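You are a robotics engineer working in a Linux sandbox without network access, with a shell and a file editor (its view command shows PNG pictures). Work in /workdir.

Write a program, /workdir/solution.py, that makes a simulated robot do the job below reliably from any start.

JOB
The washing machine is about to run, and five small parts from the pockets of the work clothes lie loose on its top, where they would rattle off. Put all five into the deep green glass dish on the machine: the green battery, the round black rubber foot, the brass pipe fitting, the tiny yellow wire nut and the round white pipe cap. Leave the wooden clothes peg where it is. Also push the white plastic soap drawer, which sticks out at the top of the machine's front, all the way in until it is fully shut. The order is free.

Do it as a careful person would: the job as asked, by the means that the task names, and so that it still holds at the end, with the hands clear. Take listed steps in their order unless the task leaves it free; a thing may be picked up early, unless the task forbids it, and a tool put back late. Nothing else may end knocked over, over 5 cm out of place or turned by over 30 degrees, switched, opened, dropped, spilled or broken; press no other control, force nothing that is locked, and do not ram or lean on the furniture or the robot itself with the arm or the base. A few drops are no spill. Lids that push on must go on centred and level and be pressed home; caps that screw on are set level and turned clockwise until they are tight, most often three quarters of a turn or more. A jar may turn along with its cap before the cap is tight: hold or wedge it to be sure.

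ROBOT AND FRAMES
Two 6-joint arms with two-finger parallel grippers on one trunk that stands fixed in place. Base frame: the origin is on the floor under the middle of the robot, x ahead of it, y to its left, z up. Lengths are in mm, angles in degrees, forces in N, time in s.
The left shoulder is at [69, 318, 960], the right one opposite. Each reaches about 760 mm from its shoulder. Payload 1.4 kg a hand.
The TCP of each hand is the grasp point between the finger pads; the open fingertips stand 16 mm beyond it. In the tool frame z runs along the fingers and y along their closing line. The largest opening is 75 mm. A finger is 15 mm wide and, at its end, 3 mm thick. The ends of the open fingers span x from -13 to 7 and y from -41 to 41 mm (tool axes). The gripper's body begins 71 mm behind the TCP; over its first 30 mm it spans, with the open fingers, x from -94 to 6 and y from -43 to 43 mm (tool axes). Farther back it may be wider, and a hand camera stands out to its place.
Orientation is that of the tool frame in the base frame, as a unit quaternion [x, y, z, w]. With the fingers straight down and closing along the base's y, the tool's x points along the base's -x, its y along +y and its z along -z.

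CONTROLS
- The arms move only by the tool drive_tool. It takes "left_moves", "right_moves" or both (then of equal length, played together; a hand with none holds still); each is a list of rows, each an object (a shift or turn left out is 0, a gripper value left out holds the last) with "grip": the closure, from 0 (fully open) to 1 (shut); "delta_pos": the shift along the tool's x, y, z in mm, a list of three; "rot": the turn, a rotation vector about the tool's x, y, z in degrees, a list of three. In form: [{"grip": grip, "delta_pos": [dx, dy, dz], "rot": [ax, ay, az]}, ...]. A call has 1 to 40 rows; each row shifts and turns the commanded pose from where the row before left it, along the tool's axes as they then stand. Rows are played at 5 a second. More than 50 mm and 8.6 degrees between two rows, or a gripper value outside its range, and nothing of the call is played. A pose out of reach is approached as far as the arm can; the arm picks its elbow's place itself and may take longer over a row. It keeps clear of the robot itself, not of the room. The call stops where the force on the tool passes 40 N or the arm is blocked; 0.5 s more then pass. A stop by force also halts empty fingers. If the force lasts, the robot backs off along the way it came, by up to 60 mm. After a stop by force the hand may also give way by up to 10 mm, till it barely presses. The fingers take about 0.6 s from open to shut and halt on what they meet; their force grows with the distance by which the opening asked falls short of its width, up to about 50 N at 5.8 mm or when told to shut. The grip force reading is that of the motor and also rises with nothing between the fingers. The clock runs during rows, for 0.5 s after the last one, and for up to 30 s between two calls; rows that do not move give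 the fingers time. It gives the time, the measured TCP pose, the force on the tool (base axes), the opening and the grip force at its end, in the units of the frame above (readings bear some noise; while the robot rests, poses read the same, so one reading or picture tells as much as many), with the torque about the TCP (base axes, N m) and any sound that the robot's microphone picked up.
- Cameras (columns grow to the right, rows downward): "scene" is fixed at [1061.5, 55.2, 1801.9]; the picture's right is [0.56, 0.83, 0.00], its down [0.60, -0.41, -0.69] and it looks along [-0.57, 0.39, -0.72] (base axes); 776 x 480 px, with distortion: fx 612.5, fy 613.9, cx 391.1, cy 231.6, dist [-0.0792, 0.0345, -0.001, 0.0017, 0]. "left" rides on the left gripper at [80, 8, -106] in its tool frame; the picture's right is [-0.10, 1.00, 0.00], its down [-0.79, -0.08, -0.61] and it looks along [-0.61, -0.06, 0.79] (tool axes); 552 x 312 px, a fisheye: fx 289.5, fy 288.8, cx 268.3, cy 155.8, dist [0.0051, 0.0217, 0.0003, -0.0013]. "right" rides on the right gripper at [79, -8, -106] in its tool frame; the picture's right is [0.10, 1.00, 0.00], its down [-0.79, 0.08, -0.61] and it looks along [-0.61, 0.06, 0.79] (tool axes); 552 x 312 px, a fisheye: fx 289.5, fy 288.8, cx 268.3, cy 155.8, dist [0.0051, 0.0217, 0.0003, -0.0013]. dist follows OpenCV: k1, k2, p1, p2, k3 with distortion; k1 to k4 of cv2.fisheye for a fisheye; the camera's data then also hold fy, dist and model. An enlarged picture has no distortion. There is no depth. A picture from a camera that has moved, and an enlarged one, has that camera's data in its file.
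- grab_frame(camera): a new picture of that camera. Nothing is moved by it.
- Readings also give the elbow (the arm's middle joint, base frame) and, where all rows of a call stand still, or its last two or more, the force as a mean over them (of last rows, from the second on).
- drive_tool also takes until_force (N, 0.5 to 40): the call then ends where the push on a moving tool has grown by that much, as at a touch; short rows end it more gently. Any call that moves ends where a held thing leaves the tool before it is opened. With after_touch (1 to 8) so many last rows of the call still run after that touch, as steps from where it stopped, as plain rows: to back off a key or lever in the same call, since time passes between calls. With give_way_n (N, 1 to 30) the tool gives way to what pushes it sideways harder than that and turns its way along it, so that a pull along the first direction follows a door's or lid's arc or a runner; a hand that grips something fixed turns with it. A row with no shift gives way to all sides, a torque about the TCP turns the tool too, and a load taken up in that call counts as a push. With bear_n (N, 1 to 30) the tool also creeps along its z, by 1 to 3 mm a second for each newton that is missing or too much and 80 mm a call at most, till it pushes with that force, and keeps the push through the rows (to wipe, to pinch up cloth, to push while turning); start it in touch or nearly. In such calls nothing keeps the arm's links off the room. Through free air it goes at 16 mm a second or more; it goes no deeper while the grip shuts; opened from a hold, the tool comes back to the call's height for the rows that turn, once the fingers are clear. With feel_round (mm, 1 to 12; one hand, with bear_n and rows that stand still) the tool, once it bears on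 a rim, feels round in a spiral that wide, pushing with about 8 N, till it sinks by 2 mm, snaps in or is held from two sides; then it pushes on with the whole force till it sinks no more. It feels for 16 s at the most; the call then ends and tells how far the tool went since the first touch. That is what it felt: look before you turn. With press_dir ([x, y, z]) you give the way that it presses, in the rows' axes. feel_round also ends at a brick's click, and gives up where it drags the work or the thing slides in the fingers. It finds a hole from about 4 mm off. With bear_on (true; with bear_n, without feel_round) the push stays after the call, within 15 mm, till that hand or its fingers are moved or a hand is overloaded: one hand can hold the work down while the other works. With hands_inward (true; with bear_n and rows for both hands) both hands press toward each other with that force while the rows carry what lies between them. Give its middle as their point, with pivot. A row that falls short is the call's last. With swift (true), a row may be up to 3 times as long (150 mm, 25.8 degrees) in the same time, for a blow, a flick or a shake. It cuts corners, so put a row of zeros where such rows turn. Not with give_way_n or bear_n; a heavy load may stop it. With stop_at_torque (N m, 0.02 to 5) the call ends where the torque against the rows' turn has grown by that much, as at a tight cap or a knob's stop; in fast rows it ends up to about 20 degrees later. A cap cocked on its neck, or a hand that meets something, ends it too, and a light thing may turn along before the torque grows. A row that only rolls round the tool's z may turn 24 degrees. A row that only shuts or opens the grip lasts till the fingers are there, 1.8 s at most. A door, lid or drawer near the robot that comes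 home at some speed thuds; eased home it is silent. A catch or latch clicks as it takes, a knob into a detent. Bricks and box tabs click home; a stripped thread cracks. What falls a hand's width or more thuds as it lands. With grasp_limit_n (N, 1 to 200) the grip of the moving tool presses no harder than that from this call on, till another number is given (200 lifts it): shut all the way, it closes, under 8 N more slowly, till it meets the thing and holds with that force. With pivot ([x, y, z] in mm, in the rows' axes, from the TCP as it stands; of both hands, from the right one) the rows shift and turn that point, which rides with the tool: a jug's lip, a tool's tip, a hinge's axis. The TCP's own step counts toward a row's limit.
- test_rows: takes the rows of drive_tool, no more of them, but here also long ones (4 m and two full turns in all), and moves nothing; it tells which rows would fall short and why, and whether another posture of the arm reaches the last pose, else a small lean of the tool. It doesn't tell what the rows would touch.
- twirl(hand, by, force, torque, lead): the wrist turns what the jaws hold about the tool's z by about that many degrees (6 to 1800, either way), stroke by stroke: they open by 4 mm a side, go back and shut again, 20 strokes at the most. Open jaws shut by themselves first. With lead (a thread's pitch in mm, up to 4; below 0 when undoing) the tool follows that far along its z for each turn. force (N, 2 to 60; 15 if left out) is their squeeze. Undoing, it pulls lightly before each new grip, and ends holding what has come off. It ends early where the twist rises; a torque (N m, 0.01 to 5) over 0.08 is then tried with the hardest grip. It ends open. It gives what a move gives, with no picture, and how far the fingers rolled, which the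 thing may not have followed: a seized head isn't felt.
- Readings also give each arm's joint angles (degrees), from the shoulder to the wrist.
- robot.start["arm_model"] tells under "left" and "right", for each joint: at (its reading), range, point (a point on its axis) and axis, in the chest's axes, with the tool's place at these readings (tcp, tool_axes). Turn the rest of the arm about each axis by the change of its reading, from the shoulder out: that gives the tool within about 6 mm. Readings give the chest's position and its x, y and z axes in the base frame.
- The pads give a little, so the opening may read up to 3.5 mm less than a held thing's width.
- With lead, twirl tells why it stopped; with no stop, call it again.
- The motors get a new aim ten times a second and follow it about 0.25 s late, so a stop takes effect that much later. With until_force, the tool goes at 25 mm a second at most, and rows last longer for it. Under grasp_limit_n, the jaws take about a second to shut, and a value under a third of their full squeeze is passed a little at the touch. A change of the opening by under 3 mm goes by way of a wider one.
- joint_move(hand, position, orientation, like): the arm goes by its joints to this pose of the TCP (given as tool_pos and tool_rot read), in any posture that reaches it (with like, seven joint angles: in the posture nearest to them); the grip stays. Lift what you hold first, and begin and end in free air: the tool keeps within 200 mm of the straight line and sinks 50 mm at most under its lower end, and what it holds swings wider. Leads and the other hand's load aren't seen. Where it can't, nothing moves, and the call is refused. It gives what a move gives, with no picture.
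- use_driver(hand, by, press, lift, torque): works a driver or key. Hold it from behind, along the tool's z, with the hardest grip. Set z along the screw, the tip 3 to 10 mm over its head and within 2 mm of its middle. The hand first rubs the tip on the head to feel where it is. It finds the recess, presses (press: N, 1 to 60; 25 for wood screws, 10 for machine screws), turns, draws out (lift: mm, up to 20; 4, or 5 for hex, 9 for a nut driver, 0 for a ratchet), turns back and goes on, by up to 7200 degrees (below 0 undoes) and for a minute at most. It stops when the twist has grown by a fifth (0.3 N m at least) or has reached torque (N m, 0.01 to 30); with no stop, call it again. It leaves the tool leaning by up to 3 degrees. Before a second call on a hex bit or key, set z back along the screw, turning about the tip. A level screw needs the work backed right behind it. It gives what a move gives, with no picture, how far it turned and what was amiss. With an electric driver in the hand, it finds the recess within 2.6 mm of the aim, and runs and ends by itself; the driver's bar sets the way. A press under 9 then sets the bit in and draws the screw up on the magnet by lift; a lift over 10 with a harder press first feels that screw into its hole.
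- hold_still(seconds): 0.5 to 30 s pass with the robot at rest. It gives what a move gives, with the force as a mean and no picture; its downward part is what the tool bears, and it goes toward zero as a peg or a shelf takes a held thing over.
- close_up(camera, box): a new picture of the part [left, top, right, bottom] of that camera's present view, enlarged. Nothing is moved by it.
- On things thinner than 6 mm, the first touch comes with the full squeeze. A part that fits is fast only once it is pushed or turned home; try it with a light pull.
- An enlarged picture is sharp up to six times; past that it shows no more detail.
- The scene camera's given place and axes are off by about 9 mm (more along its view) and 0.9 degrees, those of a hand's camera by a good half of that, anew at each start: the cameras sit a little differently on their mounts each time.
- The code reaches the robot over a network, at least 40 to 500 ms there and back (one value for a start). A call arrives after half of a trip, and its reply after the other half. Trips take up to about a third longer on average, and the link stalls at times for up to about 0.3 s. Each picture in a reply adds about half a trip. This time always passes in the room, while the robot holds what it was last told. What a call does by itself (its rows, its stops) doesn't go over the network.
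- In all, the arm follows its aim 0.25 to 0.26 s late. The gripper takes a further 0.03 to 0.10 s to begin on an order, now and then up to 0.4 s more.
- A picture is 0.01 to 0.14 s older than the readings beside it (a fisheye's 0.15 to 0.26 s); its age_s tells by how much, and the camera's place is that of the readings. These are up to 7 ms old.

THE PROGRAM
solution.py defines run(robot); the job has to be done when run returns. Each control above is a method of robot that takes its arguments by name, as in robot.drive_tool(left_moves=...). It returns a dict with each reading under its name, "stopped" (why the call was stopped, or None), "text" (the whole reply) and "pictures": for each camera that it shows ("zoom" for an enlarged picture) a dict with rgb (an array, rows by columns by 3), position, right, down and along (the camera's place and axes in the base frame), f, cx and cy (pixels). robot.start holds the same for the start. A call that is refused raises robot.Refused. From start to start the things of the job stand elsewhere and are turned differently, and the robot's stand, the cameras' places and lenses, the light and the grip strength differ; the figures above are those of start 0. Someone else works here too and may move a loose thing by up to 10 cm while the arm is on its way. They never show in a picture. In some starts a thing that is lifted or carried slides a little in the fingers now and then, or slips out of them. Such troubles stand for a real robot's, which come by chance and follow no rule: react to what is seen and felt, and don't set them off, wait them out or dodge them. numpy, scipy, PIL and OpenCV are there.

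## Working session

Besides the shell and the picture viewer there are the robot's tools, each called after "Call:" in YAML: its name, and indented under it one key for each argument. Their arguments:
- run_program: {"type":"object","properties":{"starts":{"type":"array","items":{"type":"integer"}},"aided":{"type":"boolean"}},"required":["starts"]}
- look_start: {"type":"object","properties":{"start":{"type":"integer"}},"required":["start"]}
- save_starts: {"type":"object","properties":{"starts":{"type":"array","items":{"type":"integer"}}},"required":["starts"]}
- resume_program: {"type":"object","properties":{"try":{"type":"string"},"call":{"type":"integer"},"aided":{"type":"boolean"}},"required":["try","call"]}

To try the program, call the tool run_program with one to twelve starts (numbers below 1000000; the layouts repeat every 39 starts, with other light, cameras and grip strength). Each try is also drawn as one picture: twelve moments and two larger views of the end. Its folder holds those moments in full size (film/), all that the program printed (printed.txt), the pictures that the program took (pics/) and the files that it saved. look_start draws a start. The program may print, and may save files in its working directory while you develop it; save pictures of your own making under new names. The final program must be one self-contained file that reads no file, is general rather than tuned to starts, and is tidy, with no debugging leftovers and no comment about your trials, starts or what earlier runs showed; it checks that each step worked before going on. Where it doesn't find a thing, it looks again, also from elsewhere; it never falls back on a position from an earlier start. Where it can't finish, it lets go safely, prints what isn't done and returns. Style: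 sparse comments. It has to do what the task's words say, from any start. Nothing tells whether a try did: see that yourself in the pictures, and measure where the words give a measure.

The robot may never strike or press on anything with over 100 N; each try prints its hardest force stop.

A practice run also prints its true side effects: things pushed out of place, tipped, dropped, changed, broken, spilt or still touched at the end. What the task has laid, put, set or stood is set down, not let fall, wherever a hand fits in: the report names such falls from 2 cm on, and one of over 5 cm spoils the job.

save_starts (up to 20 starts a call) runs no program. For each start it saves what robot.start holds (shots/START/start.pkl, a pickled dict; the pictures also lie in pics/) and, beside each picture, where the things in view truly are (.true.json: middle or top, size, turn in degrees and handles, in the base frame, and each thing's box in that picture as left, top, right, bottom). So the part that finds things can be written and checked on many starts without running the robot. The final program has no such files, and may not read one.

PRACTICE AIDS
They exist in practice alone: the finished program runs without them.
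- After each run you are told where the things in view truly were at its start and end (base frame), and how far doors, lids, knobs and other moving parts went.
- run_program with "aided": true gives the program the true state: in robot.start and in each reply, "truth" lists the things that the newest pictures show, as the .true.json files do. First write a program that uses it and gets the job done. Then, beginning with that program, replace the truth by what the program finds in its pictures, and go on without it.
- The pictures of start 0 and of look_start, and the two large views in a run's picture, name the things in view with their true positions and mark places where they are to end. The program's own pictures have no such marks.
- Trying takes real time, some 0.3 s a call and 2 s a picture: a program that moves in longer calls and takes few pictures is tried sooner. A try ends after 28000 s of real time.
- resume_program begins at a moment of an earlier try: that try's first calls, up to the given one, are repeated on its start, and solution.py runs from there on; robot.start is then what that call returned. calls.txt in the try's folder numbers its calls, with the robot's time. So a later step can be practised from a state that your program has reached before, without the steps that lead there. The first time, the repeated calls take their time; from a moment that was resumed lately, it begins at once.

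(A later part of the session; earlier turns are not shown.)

View /workdir/view/small0.png

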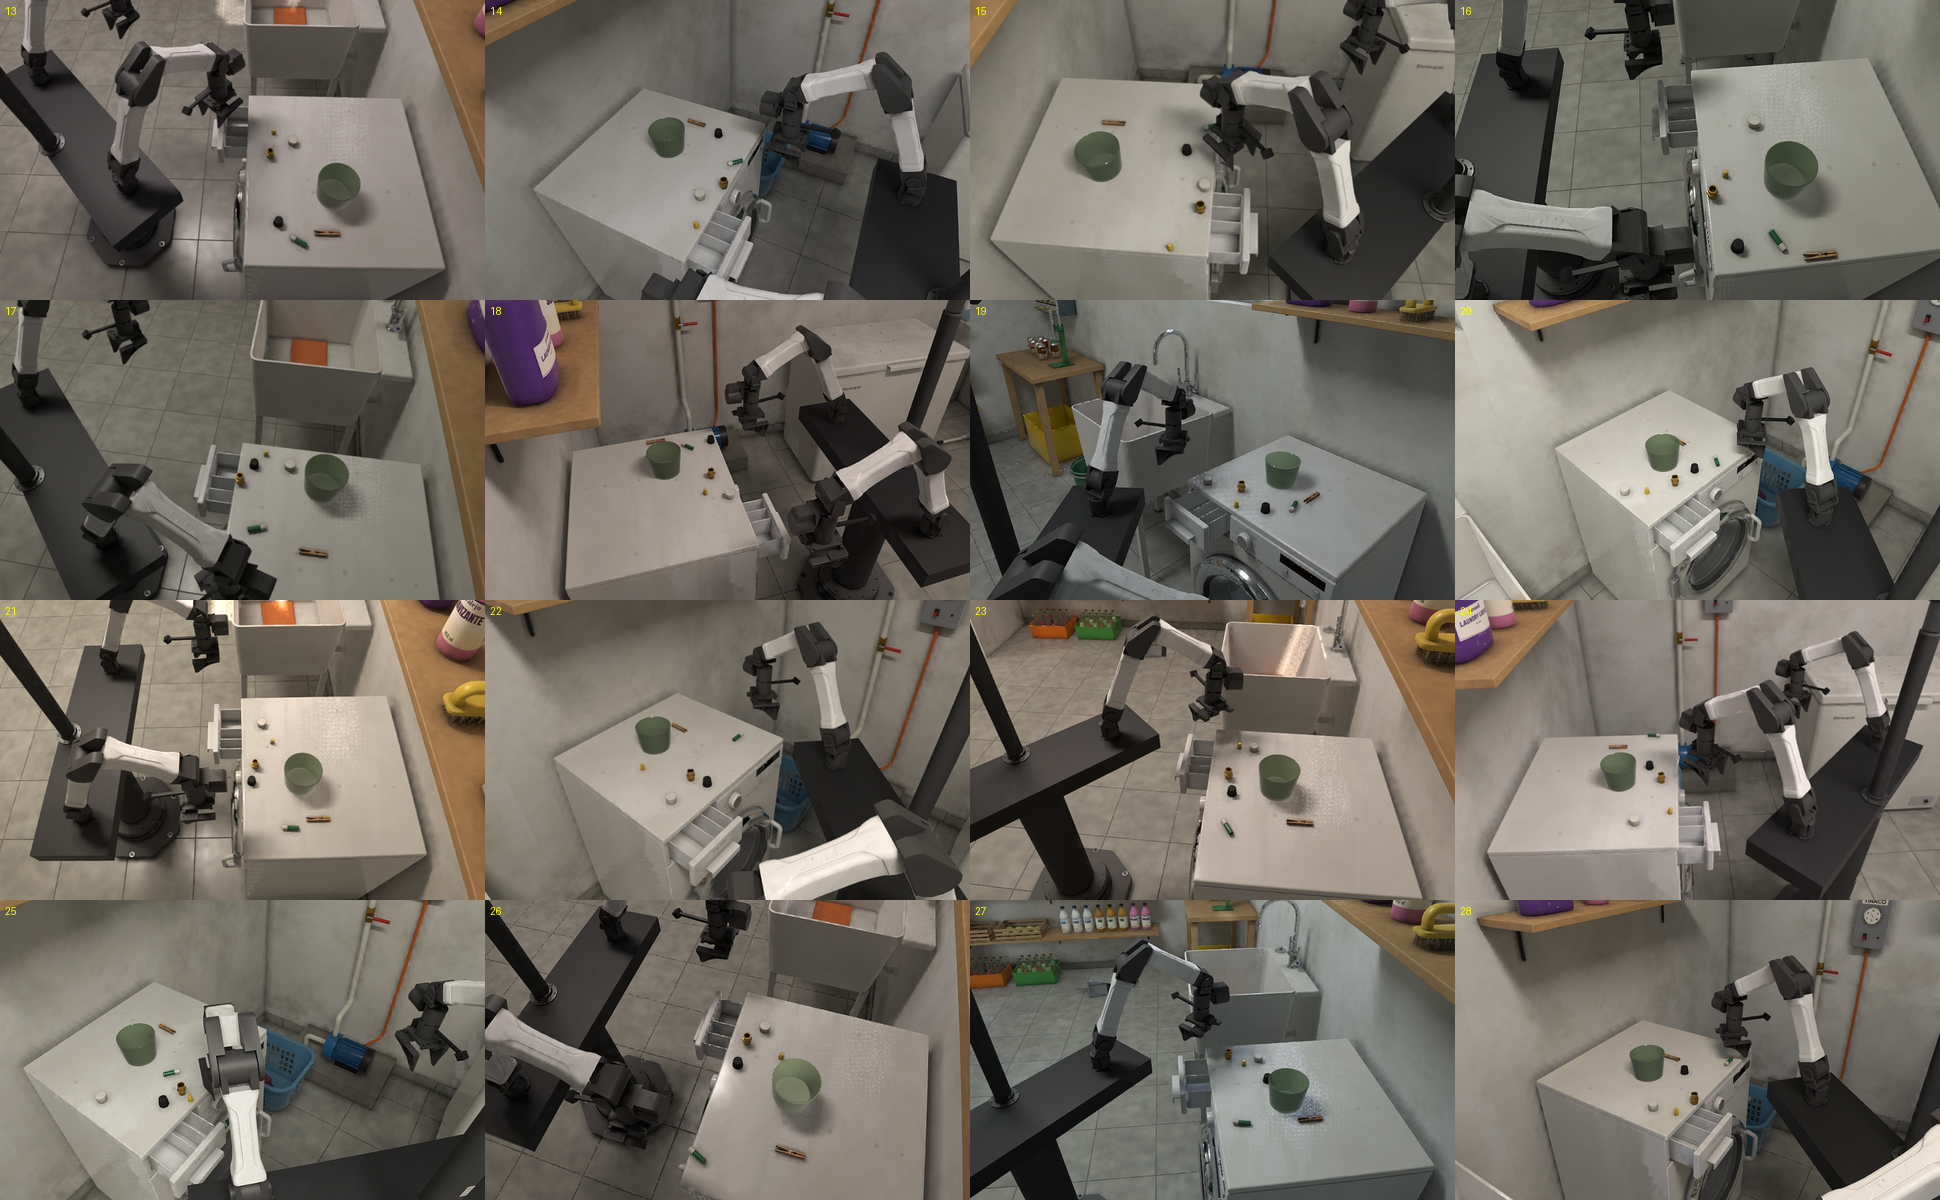

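View /workdir/view/small1.png

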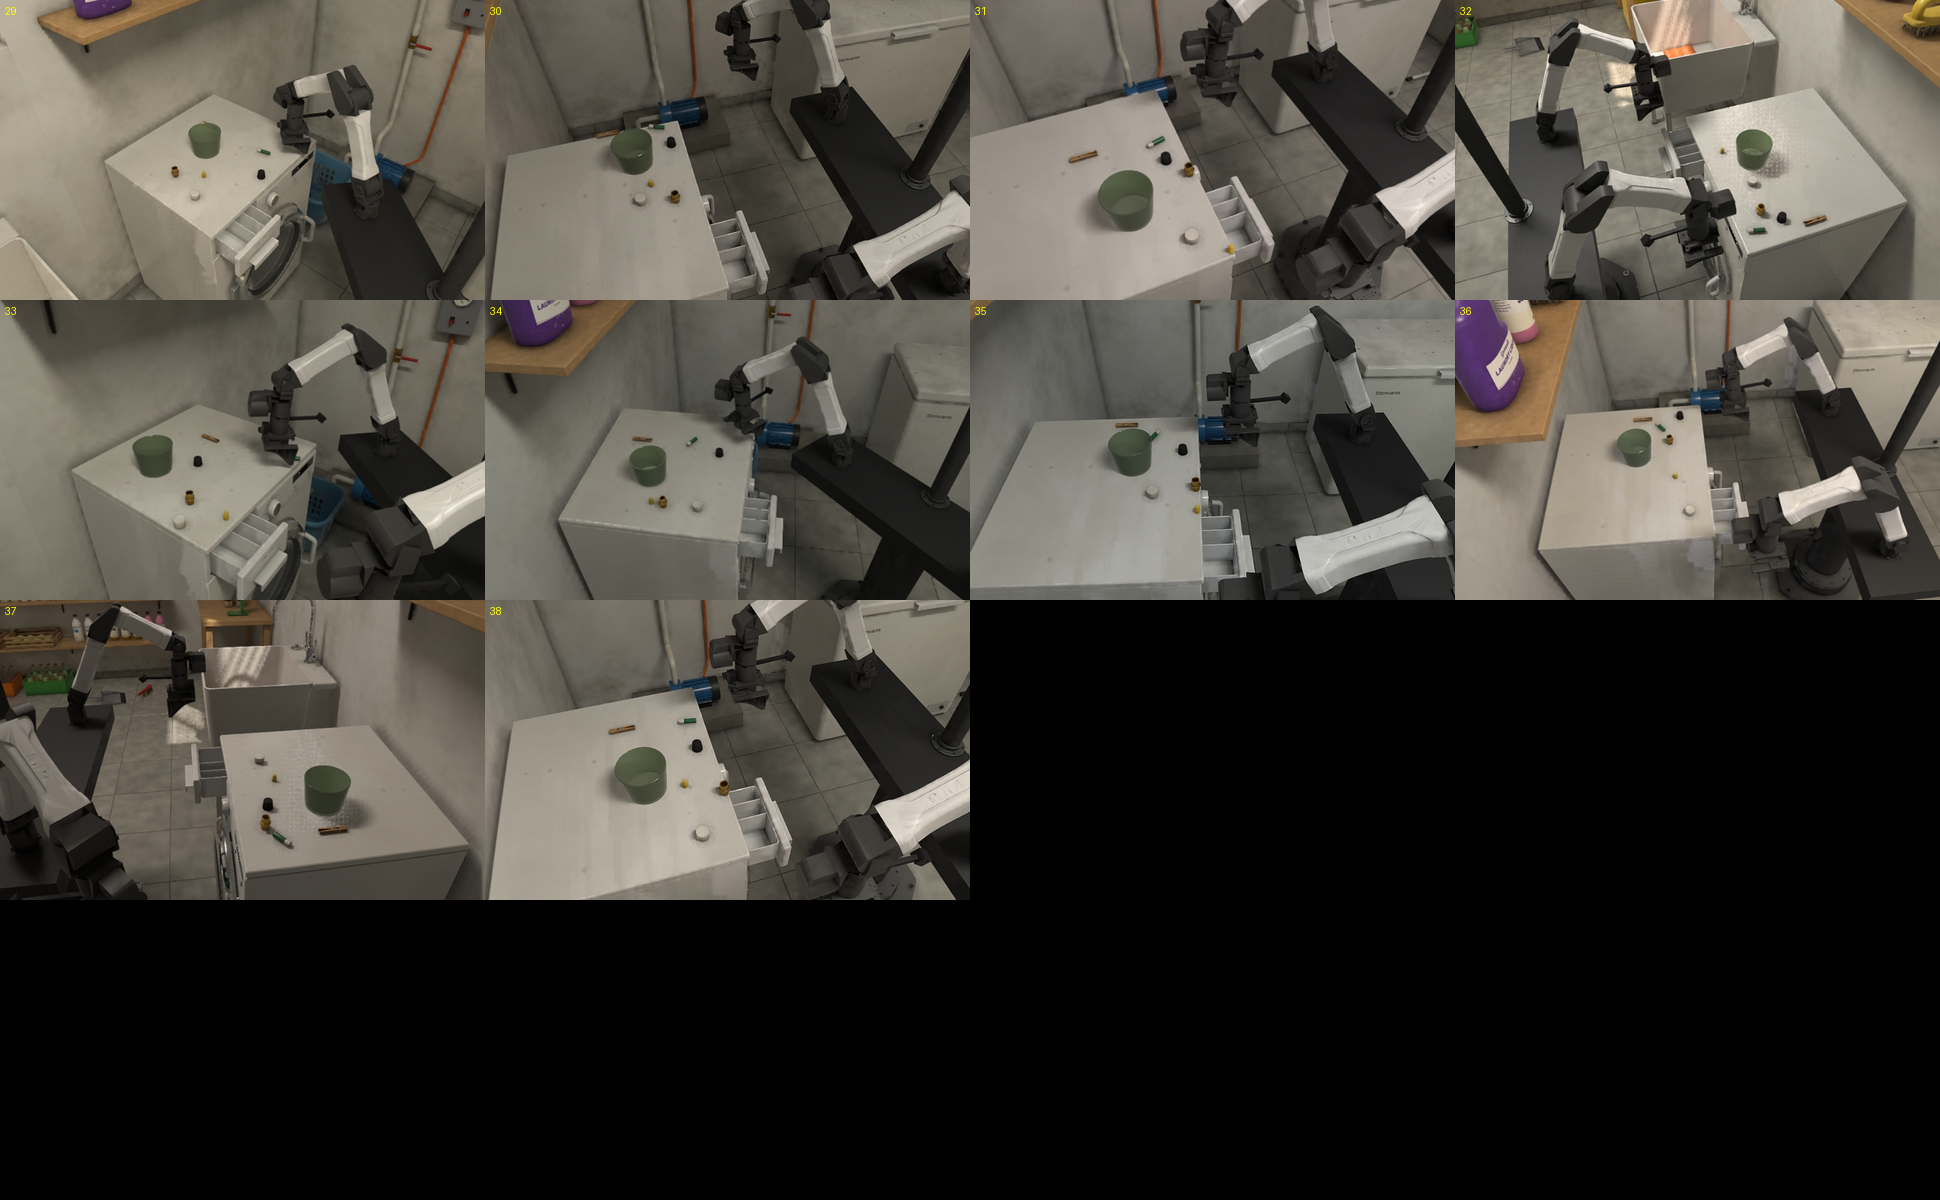

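```bash
cd /workdir; mkdir -p dev; cat > dev/base.py <<'EOF'
import numpy as np, cv2, pickle
from scipy.spatial.transform import Rotation as Rot
np.set_printoptions(precision=1, suppress=True, linewidth=200)
def unit(v):
    v=np.asarray(v,float); return v/np.linalg.norm(v)
def tool_rot(az,tilt,roll=0):
    return (Rot.from_euler('z',az,degrees=True)*Rot.from_euler('y',180-tilt,degrees=True)*Rot.from_euler('z',roll,degrees=True)).as_matrix()
def pose(r,h): return np.array(r[h+'_tool_pos'],float), Rot.from_quat(r[h+'_tool_rot']).as_matrix()
def rows_between(p0,R0,p1,R1,step=30,turn=7,grip=None):
    rv=Rot.from_matrix(R0.T@R1).as_rotvec()
    n=int(max(1,np.ceil(np.linalg.norm(p1-p0)/step),np.ceil(np.degrees(np.linalg.norm(rv))/turn)))
    out=[]
    for i in range(n):
        Ri=R0@Rot.from_rotvec(rv*i/n).as_matrix()
        row={'delta_pos':[float(x) for x in Ri.T@(p1-p0)/n],'rot':[float(x) for x in np.degrees(rv)/n]}
        if grip is not None: row['grip']=grip
        out.append(row)
    return out
LOG=[]
def keep(tag,r):
    LOG.append((tag,r)); return r
def dump(): pickle.dump(LOG,open('log.pkl','wb'))
EOF
cat dev/base.py > solution.py; cat >> solution.py <<'EOF'
def run(robot):
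    h='right'
    r=keep('start',robot.start)
    p,R=pose(r,h); cp,cR=p,R
    cam=r['pictures']['scene']
    def go(p1,R1,grip=None,tag='go'):
        nonlocal cp,cR
        rows=rows_between(cp,cR,np.array(p1,float),R1,grip=grip)
        r=keep(tag,robot.drive_tool(**{h+'_moves':rows}))
        cp,cR=np.array(p1,float),R1
        p,R=pose(r,h)
        print(tag,r['t'],'cmd',cp,'err',p-cp,Rot.from_matrix(R@cR.T).as_rotvec(degrees=True),r[h+'_force'],r['stopped'],list(r['pictures']),r[h+'_joint angles'])
        return r
    r=go(p+[0,0,100],R); print(r['text'])
    go(cp,cR); go(cp,cR); go(cp+[2,0,0],cR); go(cp+[2,0,0],cR); go(cp+[2,0,0],cR); go(cp+[0,2,0],cR); go(cp+[0,2,0],cR);go(cp+[0,2,0],cR);go(cp+[0,0,-2],cR);go(cp+[0,0,-2],cR);go(cp+[0,0,-2],cR)
    def zoom(c,half,tag):
        d=np.array(c)-cam['position']; z=d@cam['along']
        u=cam['cx']+cam['f']*(d@cam['right'])/z; v=cam['cy']+cam['f']*(d@cam['down'])/z; s=half*cam['f']/z
        r=keep(tag,robot.close_up(camera='scene',box=[int(max(0,u-s*1.6)),int(max(0,v-s)),int(min(775,u+s*1.6)),int(min(479,v+s))]))
        print({k:(v if k!='rgb' else v.shape) for k,v in r['pictures']['zoom'].items()}); print(r['text'][:300])
    P=np.array([640,-250,1030.])
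    for roll,g in [(0,0),(-50,0),(-50,1),(40,1),(40,0),(100,0)]:
        R1=tool_rot(5,70,roll)
        r=go(P,R1,grip=g)
        p,R=pose(r,h)
        zoom(p+R@[-10,0,-70],130,'z')
    keep('hand',robot.grab_frame(camera=h))
    dump()
EOF
```

```text
(no output)
```

Call:
run_program:
  starts: [38]
  aided: true

```text
start 38: the program ran to its end; ended at 25 s after 25 calls; force stops 0; side effects: none; picture: runs/003_start38/film.png
truly, at the start (base frame, mm): small battery middle [615.0, -291.0, 857.0], turned -11.0 degrees; glass dish middle [760.0, -94.0, 893.0], turned 177.0 degrees; chair foot middle [610.0, -185.0, 863.0], turned -88.0 degrees; brass nipple middle [578.0, -26.0, 868.0], turned 38.0 degrees; wire nut middle [667.0, -73.0, 861.0], turned -180.0 degrees; pipe cap middle [656.0, 75.0, 861.0], turned -46.0 degrees; washing machine soap drawer middle [547.0, 36.0, 770.0], slid to 100.0 (shut 0.0, open 200.0); washing machine power button middle [564.0, -300.0, 760.0], slid to -0.0 (shut 0.0, open 2.0); washing machine start button middle [564.0, -405.0, 760.0], slid to -0.0 (shut 0.0, open 2.0); washing machine program dial middle [556.0, -145.0, 776.0], turned to -0.0 degrees (shut 0.0, open 315.0); clothes peg middle [800.0, -312.0, 855.0], turned 0.0 degrees
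truly, at the end (base frame, mm): small battery middle [615.0, -291.0, 857.0], turned -11.0 degrees; glass dish middle [760.0, -94.0, 893.0], turned 177.0 degrees; chair foot middle [610.0, -185.0, 863.0], turned -88.0 degrees; brass nipple middle [578.0, -26.0, 868.0], turned 38.0 degrees; wire nut middle [667.0, -73.0, 861.0], turned -180.0 degrees; pipe cap middle [656.0, 75.0, 861.0], turned -46.0 degrees; washing machine soap drawer middle [547.0, 36.0, 770.0], slid to 100.0 (shut 0.0, open 200.0); clothes peg middle [800.0, -312.0, 855.0], turned 0.0 degrees; washing machine power button middle [564.0, -300.0, 760.0], slid to -0.0 (shut 0.0, open 2.0); washing machine program dial middle [556.0, -145.0, 776.0], turned to -0.0 degrees (shut 0.0, open 315.0); washing machine start button middle [564.0, -405.0, 760.0], slid to -0.0 (shut 0.0, open 2.0)
truly, parts that move: washing machine soap drawer slides from 0 (shut) to 200 (open) mm: 100 at the start, 100 to 100 on the way, 100 at the end; washing machine power button slides from 0 (shut) to 2 (open) mm: -0 at the start, -0 to -0 on the way, -0 at the end; washing machine start button slides from 0 (shut) to 2 (open) mm: -0 at the start, -0 to -0 on the way, -0 at the end; washing machine program dial turns from 0 (shut) to 315 (open) degrees: -0 at the start, -0 to -0 on the way, -0 at the end
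, 72.7, 81.3, 90.3, 0.3]
go 13.2 cmd [ 640. -250. 1030.] err [-1.1 -2.4  6.4] [ 0.2 -0.3 -0.3] [-3.0, -0.7, 0.9] None [] [4.7, 22.5, 0.0, 91.5, -4.4, 90.0, 0.1]
{'position': array([ 704.4,  503.4, 1625.4]), 'right': array([-1. ,  0.3,  0. ]), 'down': array([ 0.2,  0.7, -0.7]), 'along': array([-0.2, -0.7, -0.7]), 'f': 1696.8, 'cx': 548.6, 'cy': 557.2, 'age_s': 0.12, 'rgb': (481, 776, 3)}
2.77 times; it has an f, cx and cy of its own
go 15.5 cmd [ 640. -250. 1030.] err [-0.7 -0.5  4.8] [ 0.5 -0.2 -0.1] [1.1, -0.5, 1.2] None [] [9.2, 22.6, 0.0, 95.1, -7.9, 93.9, -48.0]
{'position': array([ 704.4,  503.4, 1625.4]), 'right': array([-1. ,  0.3,  0. ]), 'down': array([ 0.2,  0.7, -0.7]), 'along': array([-0.2, -0.7, -0.7]), 'f': 1698.5, 'cx': 541.5, 'cy': 540.7, 'age_s': 0.103, 'rgb': (481, 776, 3)}
2.77 times; it has an f, cx and cy of its own
go 16.9 cmd [ 640. -250. 1030.] err [-0.3 -0.4  5.3] [ 0.6 -0.4 -0.1] [1.3, -1.3, 2.3] None [] [9.2, 22.6, 0.0, 95.1, -8.1, 93.9, -48.0]
{'position': array([ 704.4,  503.4, 1625.4]), 'right': array([-1. ,  0.3,  0. ]), 'down': array([ 0.2,  0.7, -0.7]), 'along': array([-0.2, -0.7, -0.7]), 'f': 1698.5, 'cx': 541.5, 'cy': 540.7, 'age_s': 0.105, 'rgb': (481, 776, 3)}
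2.77 times; it has an f, cx and cy of its own
go 20.3 cmd [ 640. -250. 1030.] err [-0.4  1.1  4.7] [-0.5 -0.4  0.2] [-1.1, 0.3, 0.0] None [] [1.4, 22.7, 0.0, 93.9, -7.0, 86.6, 38.2]
{'position': array([ 704.4,  503.4, 1625.4]), 'right': array([-1. ,  0.3,  0. ]), 'down': array([ 0.2,  0.7, -0.7]), 'along': array([-0.2, -0.7, -0.7]), 'f': 1707.0, 'cx': 550.9, 'cy': 554.8, 'age_s': 0.108, 'rgb': (481, 776, 3)}
2.79 times; it has an f, cx and cy of its own
go 21.6 cmd [ 640. -250. 1030.] err [-0.5  1.2  4.6] [-0.3 -0.4  0.2] [-1.3, 0.5, 0.7] None [] [1.4, 22.7, 0.0, 93.9, -7.0, 86.5, 38.4]
{'position': array([ 704.4,  503.4, 1625.4]), 'right': array([-1. ,  0.3,  0. ]), 'down': array([ 0.2,  0.7, -0.7]), 'along': array([-0.2, -0.7, -0.7]), 'f': 1707.0, 'cx': 550.9, 'cy': 554.8, 'age_s': 0.11, 'rgb': (481, 776, 3)}
2.79 times; it has an f, cx and cy of its own
go 24.2 cmd [ 640. -250. 1030.] err [-0.1  1.7  4. ] [-0.4 -0.1  0.2] [4.6, -0.1, 2.9] None [] [-0.7, 22.7, 0.0, 103.0, -15.7, 84.5, 97.5]
{'position': array([ 704.4,  503.4, 1625.4]), 'right': array([-1. ,  0.3,  0. ]), 'down': array([ 0.2,  0.7, -0.7]), 'along': array([-0.2, -0.7, -0.7]), 'f': 1719.1, 'cx': 547.6, 'cy': 547.0, 'age_s': 0.109, 'rgb': (481, 776, 3)}
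2.81 times; it has an f, cx and cy of its own
```

```bash
cd /workdir; ls runs/003_start38 runs/003_start38/pics | head -40; head -c 3500 runs/003_start38/printed.txt; python3 -c "
import pickle,numpy as np
from PIL import Image
L=pickle.load(open('runs/003_start38/log.pkl','rb'))
Z=[r['pictures']['zoom']['rgb'] for t,r in L if t=='z']
Z=[(255*(z/255.)**0.6).astype('uint8') for z in Z]
Image.fromarray(np.vstack([np.hstack(Z[i:i+2]) for i in (0,2,4)])).save('view/a.png')
print(L[1][1].keys())
"
```

```text
runs/003_start38:
calls.txt
film
film.png
log.pkl
pics
printed.txt
solution.py

runs/003_start38/pics:
000_left.json
000_left.png
000_right.json
000_right.png
000_scene.json
000_scene.png
016_zoom.json
016_zoom.png
018_zoom.json
018_zoom.png
020_zoom.json
020_zoom.png
023_zoom.json
023_zoom.png
025_zoom.json
025_zoom.png
027_zoom.json
027_zoom.png
028_right.json
028_right.png
go 1.4 cmd [ 397.6 -302.4  984.5] err [-0.6 -0.3 -4.5] [-0.2  0.6 -0. ] [-0.1, -0.5, -3.0] None [] [-0.2, 25.0, 0.0, 74.1, 81.4, 90.4, -0.3]
t: 1.4
left_tool_pos: [398.4, 299.6, 885.4]
left_tool_rot: [0.005, 1.0, 0.003, 0.003]
left_force: [0.6, -0.1, 0.0]
left_ft_torque: [0.01, 0.03, 0.03]
left_grip_width: 75.1
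left_grip_force: 0.0
left_joint angles: [0.3, 26.6, 0.0, 93.2, 59.8, 90.4, -0.4]
left_elbow: [198.5, 297.9, 1195.0]
right_tool_pos: [397.0, -302.7, 980.0]
right_tool_rot: [-0.001, 1.0, -0.004, -0.004]
right_force: [-0.1, -0.5, -3.0]
right_ft_torque: [0.01, -0.07, 0.0]
right_grip_width: 74.9
right_grip_force: 0.0
right_joint angles: [-0.2, 25.0, 0.0, 74.1, 81.4, 90.4, -0.3]
right_elbow: [191.6, -300.1, 1198.5]
right joints allow a turn about the tool's z of: [120.0, -120.0]
chest position: [0.1, 0.1, 960.1]
chest axes: [[1.0, 0.0, 0.0], [0.0, 1.0, 0.0], [0.0, 0.0, 1.0]]
go 2.2 cmd [ 397.6 -302.4  984.5] err [-0.5 -0.3 -4.5] [-0.1  0.6 -0. ] [-0.7, -0.6, -1.2] None [] [-0.2, 25.0, 0.0, 74.1, 81.4, 90.4, -0.3]
go 3.0 cmd [ 397.6 -302.4  984.5] err [-0.4 -0.3 -4.5] [-0.1  0.6 -0. ] [-0.8, 0.1, -1.3] None [] [-0.2, 25.0, 0.0, 74.1, 81.4, 90.4, -0.3]
go 3.8 cmd [ 399.6 -302.4  984.5] err [-0.7  0.1 -1.3] [-0.1  0.1 -0. ] [-2.5, -0.5, -1.9] None [] [-0.2, 25.0, 0.0, 73.2, 81.8, 90.4, -0.3]
go 4.7 cmd [ 401.6 -302.4  984.5] err [-1.5 -0.3 -0.1] [-0.2 -0.2  0. ] [-4.6, 0.3, -2.3] None [] [-0.2, 25.1, 0.0, 72.8, 81.8, 90.4, -0.3]
go 5.5 cmd [ 403.6 -302.4  984.5] err [-0.9 -0.6  0.5] [-0.2 -0.3 -0.1] [-0.5, 0.1, -1.0] None [] [-0.3, 25.6, 0.0, 71.8, 82.1, 90.4, -0.3]
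go 6.3 cmd [ 403.6 -300.4  984.5] err [-0.6 -1.3  0.6] [-0.1 -0.3  0.1] [-4.6, -0.6, -1.7] None [] [-0.1, 25.6, 0.0, 71.8, 82.1, 90.3, -0.2]
go 7.1 cmd [ 403.6 -298.4  984.5] err [-0.7 -1.3  0.7] [-0.1 -0.3  0.2] [-4.3, -0.4, -3.3] None [] [0.2, 25.6, 0.0, 71.8, 82.1, 90.3, 0.0]
go 7.9 cmd [ 403.6 -296.4  984.5] err [-1.  -1.5  1.6] [-0.1 -0.2  0.2] [-5.6, -0.6, -4.3] None [] [0.5, 25.6, 0.0, 71.6, 82.3, 90.3, 0.2]
go 8.7 cmd [ 403.6 -296.4  982.5] err [-0.5 -1.1  3.3] [-0.1 -0.3  0.1] [-0.9, -1.0, 1.0] None [] [0.5, 25.6, 0.0, 71.6, 82.2, 90.3, 0.3]
go 9.6 cmd [ 403.6 -296.4  980.5] err [ 0.  -1.2  4. ] [-0.1 -0.5  0.1] [0.7, -0.3, 1.4] None [] [0.5, 25.6, 0.0, 71.9, 81.8, 90.3, 0.3]
go 10.4 cmd [ 403.6 -296.4  978.5] err [-0.8 -1.1  3. ] [-0.1 -0.2  0.1] [2.2, -0.4, 1.3] None [] [0.5, 25.6, 0.0, 72.7, 81.3, 90.3, 0.3]
go 13.2 cmd [ 640. -250. 1030.] err [-1.1 -2.4  6.4] [ 0.2 -0.3 -0.3] [-3.0, -0.7, 0.9] None [] [4.7, 22.5, 0.0, 91.5, -4.4, 90.0, 0.1]
{'position': array([ 704.4,  503.4, 1625.4]), 'right': array([-1. ,  0.3,  0. ]), 'down': array([ 0.2,  0.7, -0.7]), 'along': array([-0.2, -0.7, -0.7]), 'f': 1696.8, 'cx': 548.6, 'cy': 557.2, 'age_s': 0.12, 'rgb': (481, 776, 3)}
2.77 times; it has an f, cx and cy of its own
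go 15.5 cmd [ 640. -250. 1030.] err [-0.7 -0.5  4.8] [ 0.5 -0.2 -0.1] [1.1, -0.5, 1.2] None [] [9.2, 22.6, 0.0, 95.1, -7.9, 93.9, -48.0]
{'position': array([ 704.4,  503.4, 1625.4]), 'right': array([-1. ,  0.3,  0. ]), 'down': array([ 0.2,  0.7, -0.7]), 'along': array([-0.2, -0.7, -0.7]), 'f': 1698.5, 'cx': 541.5, 'cy': 540.7, 'age_s': 0.103, 'rgb': (481, 776, 3)}
2.77 times; it has an f, cx and cy of its own
go 16.9 cmd [ 640. -250. 1030.] err [-0.3 -0.4  5.3] [ 0.6 -0.4 -0.1] [1.3, -1.3, 2.3] None [] [9.2, 22.6, 0.0, 95.1, -8.1, 93.9, -48.0]
{'position': array([ 704.4,  503.4, 1625.4]), 'right': array([-1. ,  0.3,  0. ]), 'down': array([ 0.2,  0.7, -0.7]),dict_keys(['stopped', 'text', 't', 'left_tool_pos', 'left_tool_rot', 'left_force', 'left_ft_torque', 'left_grip_width', 'left_grip_force', 'left_joint angles', 'left_elbow', 'right_tool_pos', 'right_tool_rot', 'right_force', 'right_ft_torque', 'right_grip_width', 'right_grip_force', 'right_joint angles', 'right_elbow', "right joints allow a turn about the tool's z of", 'chest position', 'chest axes', 'truth', 'pictures'])
```

View /workdir/view/a.png

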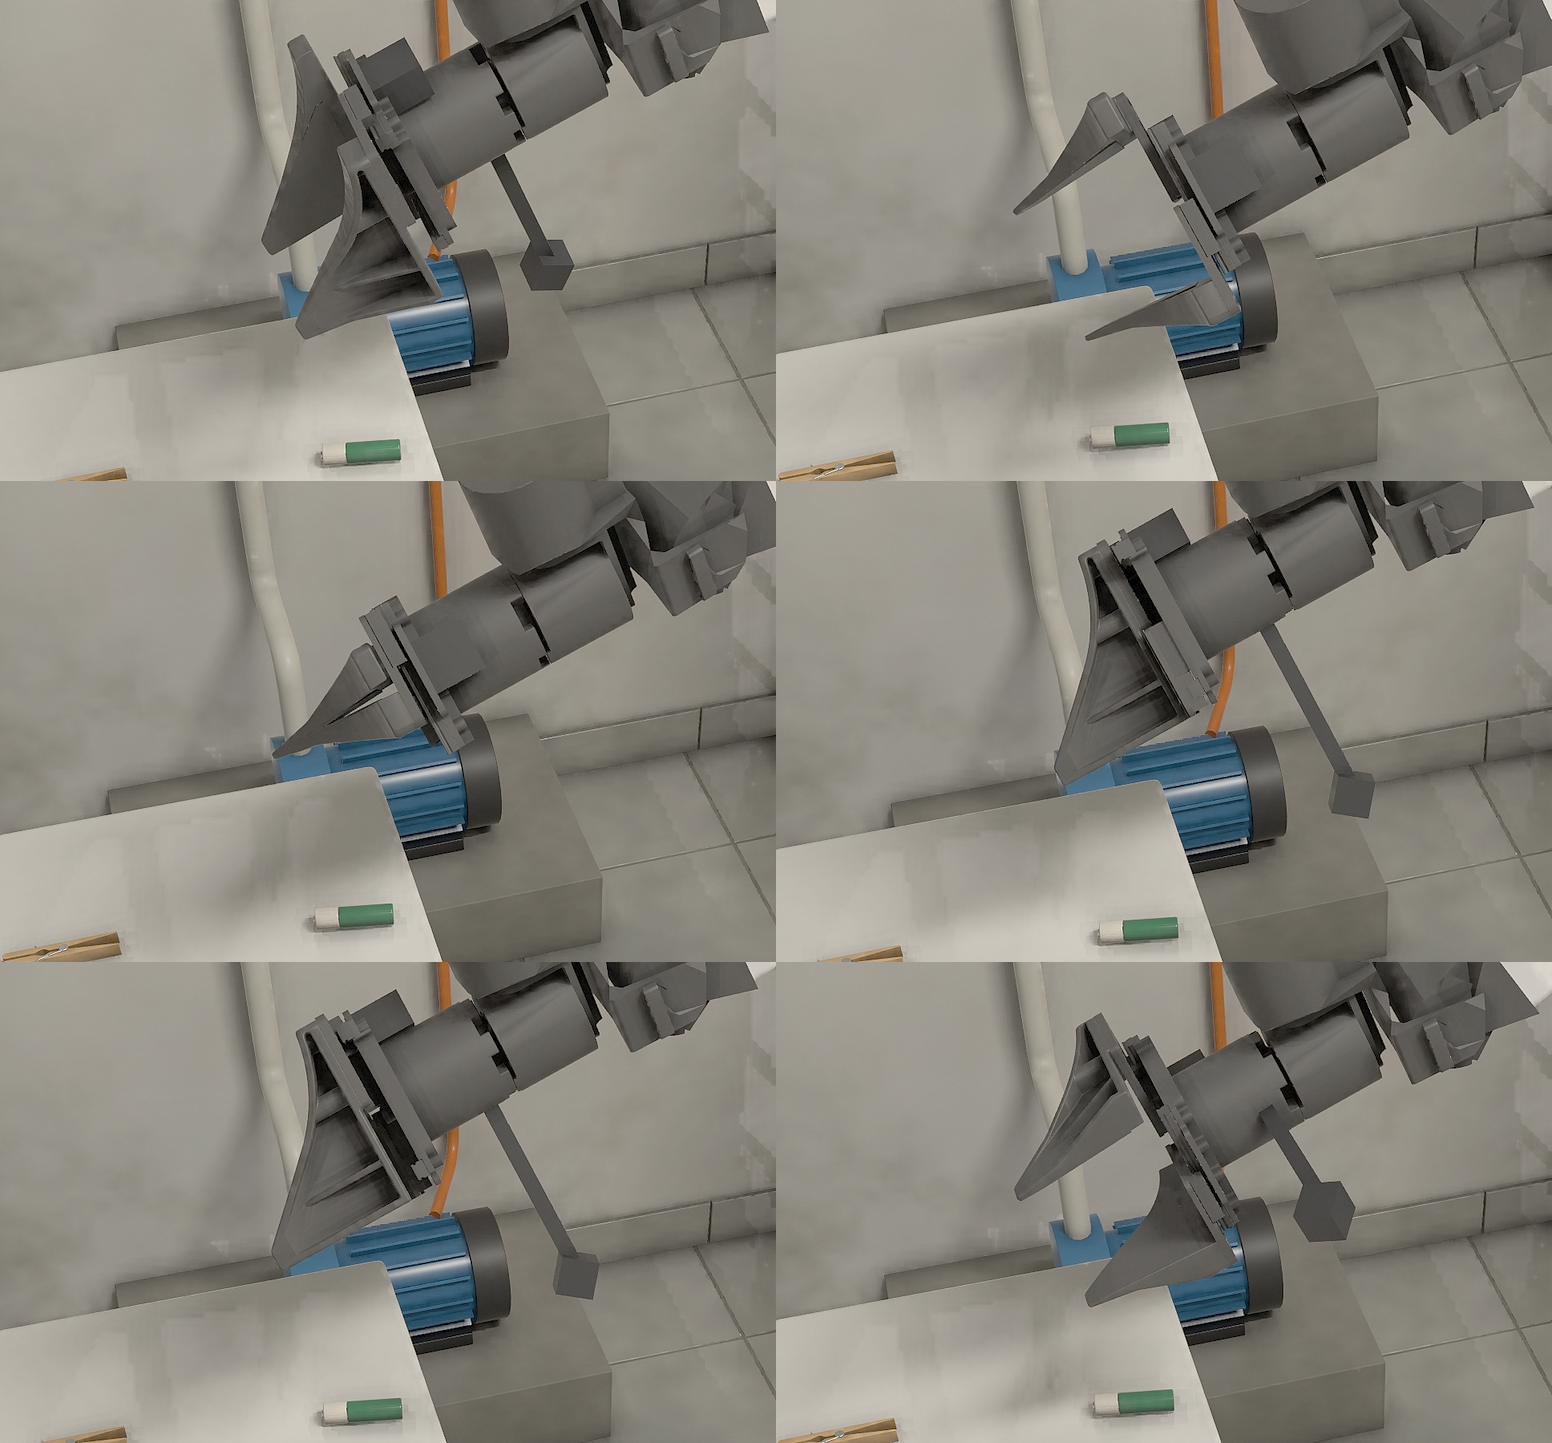

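```bash
cd /workdir; cat > dev/shape.py <<'EOF'
exec(open('dev/base.py').read())
from PIL import Image
L=pickle.load(open('runs/003_start38/log.pkl','rb'))
out=[]
last=None;k=0
for t,r in L:
    if t=='go': last=r
    if t=='z':
        p,R=pose(last,'right'); c=r['pictures']['zoom']
        if k in (1,3):
            s=3.0
            a,z=np.meshgrid(np.arange(-120,120,1/s),np.arange(-190,50,1/s))
            P=np.stack([a,0*a,z],-1) if k==3 else np.stack([0*a-30,a,z],-1)
            d=P@R.T+p-c['position']
            u=c['cx']+c['f']*(d@c['right'])/(d@c['along']); v=c['cy']+c['f']*(d@c['down'])/(d@c['along'])
            im=cv2.remap((255*(c['rgb']/255.)**0.6).astype('uint8'),u.astype('f4'),v.astype('f4'),cv2.INTER_CUBIC)
            print(k,R.T@unit(p-c['position'])*100)
            for g in range(-120,120,20):
                x=int((g+120)*s); im[::2,x]=(255,255,0); cv2.putText(im,str(g),(x+2,12),0,0.4,(255,0,0))
            for g in range(-180,50,20):
                y=int((g+190)*s); im[y,::2]=(255,255,0); cv2.putText(im,str(g),(2,y-2),0,0.4,(255,0,0))
            out.append(im)
        k+=1
Image.fromarray(np.hstack(out)).save('view/a.png')
print(L[-1][1].keys())
EOF
python3 dev/shape.py
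```

```text
1 [99.7 -2.9  7.8]
3 [ -0.9 -99.7   7.9]
dict_keys(['stopped', 'text', 'taken', 'truth', 'pictures'])
```

View /workdir/view/a.png

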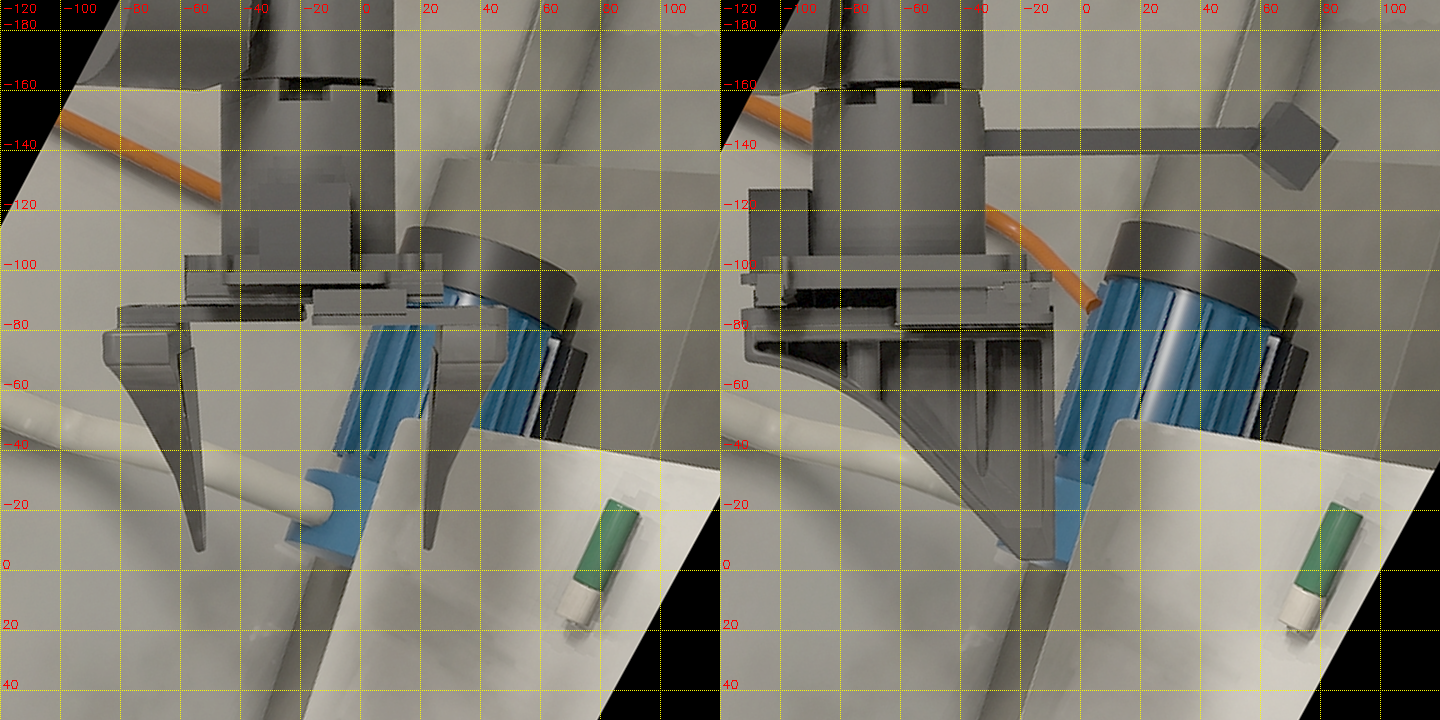

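```bash
cd /workdir; cat > dev/reach.py <<'EOF'
import json,os,numpy as np
for s in range(39):
    if not os.path.exists(f'shots/{s}/start.pkl'): continue
    T={t['name'].split()[-1]:t for t in json.load(open(f'shots/{s}/pics/000_scene.true.json'))['things']}
    def d(n): 
        c=np.array(T[n]['centre'][:2]); return [int(np.linalg.norm(c-[60,y])-20) for y in (300,-300)]
    k=int(np.argmin(d('dish')))
    ax=-np.array(T['drawer']['axis'][:2]); ax/=np.linalg.norm(ax); ay=np.array([-ax[1],ax[0]]); o=np.array(T['drawer']['centre'][:2])
    loc=lambda n:tuple(int(x) for x in ((np.array(T[n]['centre'][:2])-o)@ax-19,(np.array(T[n]['centre'][:2])-o)@ay+186))
    hd=[int(np.linalg.norm(np.array(T['drawer']['handles'][0][:2])-[60,y])-20) for y in (300,-300)]
    print(s,'LR'[k],'dish',d('dish')[k],loc('dish'),'hdl',hd,' '.join('%s %d/%d'%(n[:3],d(n)[k],d(n)[1-k]) for n in ('battery','foot','nipple','nut','cap') if d(n)[k]>610 or d(n)[k]<330))
EOF
python3 dev/reach.py
```

```text
0 L dish 604 (238, 99) hdl [230, 726] 
1 R dish 561 (267, -5) hdl [613, 300] foo 322/889
2 R dish 686 (356, 49) hdl [509, 546] nut 654/771 cap 621/682
3 R dish 563 (77, -121) hdl [442, 491] cap 657/784
4 R dish 727 (218, -14) hdl [415, 525] bat 620/887 nut 670/656
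5 R dish 699 (172, -8) hdl [394, 562] bat 663/814 nut 616/645 cap 724/659
7 R dish 588 (251, 161) hdl [613, 300] 
8 R dish 694 (372, 142) hdl [493, 447] cap 626/826
9 L dish 625 (310, 96) hdl [183, 681] bat 626/848
10 R dish 723 (138, 68) hdl [460, 562] bat 646/896 nip 629/800 nut 652/612 cap 700/613
11 R dish 573 (280, 22) hdl [628, 261] 
12 R dish 574 (384, 185) hdl [661, 213] nip 236/832 nut 272/841
13 R dish 605 (263, -80) hdl [661, 332] 
14 R dish 750 (257, -40) hdl [442, 491] foo 617/864
15 L dish 639 (314, 61) hdl [183, 681] 
16 R dish 713 (197, -92) hdl [377, 601] bat 636/827 cap 740/673
17 R dish 592 (251, 172) hdl [613, 300] 
18 R dish 712 (219, -94) hdl [415, 525] nut 647/684
19 L dish 582 (239, 77) hdl [207, 659] 
20 R dish 542 (183, 70) hdl [661, 332] 
21 R dish 684 (191, -47) hdl [442, 491] bat 634/904 nut 643/686 cap 645/621
22 R dish 597 (328, 29) hdl [493, 447] 
23 L dish 584 (211, 27) hdl [219, 750] 
24 L dish 599 (198, 4) hdl [230, 726] bat 696/872
25 L dish 608 (273, 40) hdl [183, 681] 
26 R dish 720 (206, 4) hdl [415, 525] nip 622/602 nut 705/705 cap 683/614
27 L dish 609 (222, -14) hdl [219, 750] 
28 R dish 548 (241, 64) hdl [613, 300] 
29 R dish 592 (294, 16) hdl [613, 300] nip 625/1011
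30 R dish 646 (160, -153) hdl [442, 491] nut 623/790 cap 668/791
31 R dish 717 (184, 110) hdl [442, 491] nut 653/521 cap 673/604
32 R dish 693 (154, 22) hdl [394, 562] foo 628/846 nut 644/613 cap 624/731
33 R dish 730 (342, 137) hdl [509, 546] bat 297/671 nip 648/773 cap 699/755
34 R dish 631 (323, 79) hdl [613, 300] nut 635/1016
35 R dish 682 (192, -73) hdl [442, 491] bat 627/891 cap 645/731
36 R dish 752 (251, -44) hdl [415, 525] bat 651/866 nip 624/789 nut 656/688 cap 690/591
37 R dish 731 (244, -102) hdl [442, 491] nut 641/753 cap 649/678
38 R dish 709 (194, 56) hdl [442, 491] nut 628/692 cap 684/617
```

```bash
cd /workdir; cat >> dev/base.py <<'EOF'
class Arm:
    def __init__(s,robot,h):
        s.robot,s.h=robot,h; s.r=robot.start; s.cp,s.cR=pose(s.r,h)
    def go(s,p1,R1=None,grip=None,tag='go',step=30,rest=0,**kw):
        R1=s.cR if R1 is None else R1
        rows=rows_between(s.cp,s.cR,np.array(p1,float),R1,grip=grip,step=step)+[{'delta_pos':[0,0,0]}]*rest
        h=s.h
        r=s.r=keep(tag,s.robot.drive_tool(**{h+'_moves':rows},**kw))
        s.cp,s.cR=np.array(p1,float),R1
        p,R=pose(r,h)
        print(tag,r['t'],'cmd',s.cp,'err',p-s.cp,Rot.from_matrix(R@s.cR.T).as_rotvec(degrees=True),r[h+'_force'],r[h+'_grip_width'],r['stopped'])
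        return r
    def look(s,tag='hand'):
        r=s.robot.grab_frame(camera=s.h); r['last']=s.r; r['hand']=s.h
        return keep(tag,r)
def truth(r): return {t['name'].split()[-1]:t for t in (r['truth']['things'] if isinstance(r['truth'],dict) else r['truth'])}
EOF
cat dev/base.py > solution.py; cat >> solution.py <<'EOF'
def run(robot):
    keep('start',robot.start)
    T=truth(robot.start); D=np.array(T['dish']['centre'])
    h='left' if D[1]>0 else 'right'; a=Arm(robot,h); B=np.array([60,300 if h=='left' else -300,0])
    az=lambda p:np.degrees(np.arctan2(p[1]-B[1],p[0]-B[0]))
    a.go(a.cp+[0,0,100])
    for name,zr in (('foot',950),('nipple',905)):
        c=np.array(T[name]['centre']); R=tool_rot(az(c),25)
        for z in (1020,960,920):
            a.go([c[0],c[1],z],R,grip=0.25,rest=2); a.look()
        a.go([c[0],c[1],876],R,rest=2,step=10); a.look()
        a.go(a.cp,grip=1,grasp_limit_n=20); a.look()
        a.go(a.cp+[0,0,120])
        R=tool_rot(az(D),45)
        a.go([D[0],D[1],990],R,rest=2); a.look()
        a.go([D[0],D[1],zr],R,rest=2,step=10); a.look()
        a.go(a.cp,grip=0.5,rest=3); print(a.r['text'][-200:]); a.look()
        a.go([D[0],D[1],1000],R,rest=2); a.look()
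    dump()
EOF
```

```text
(no output)
```

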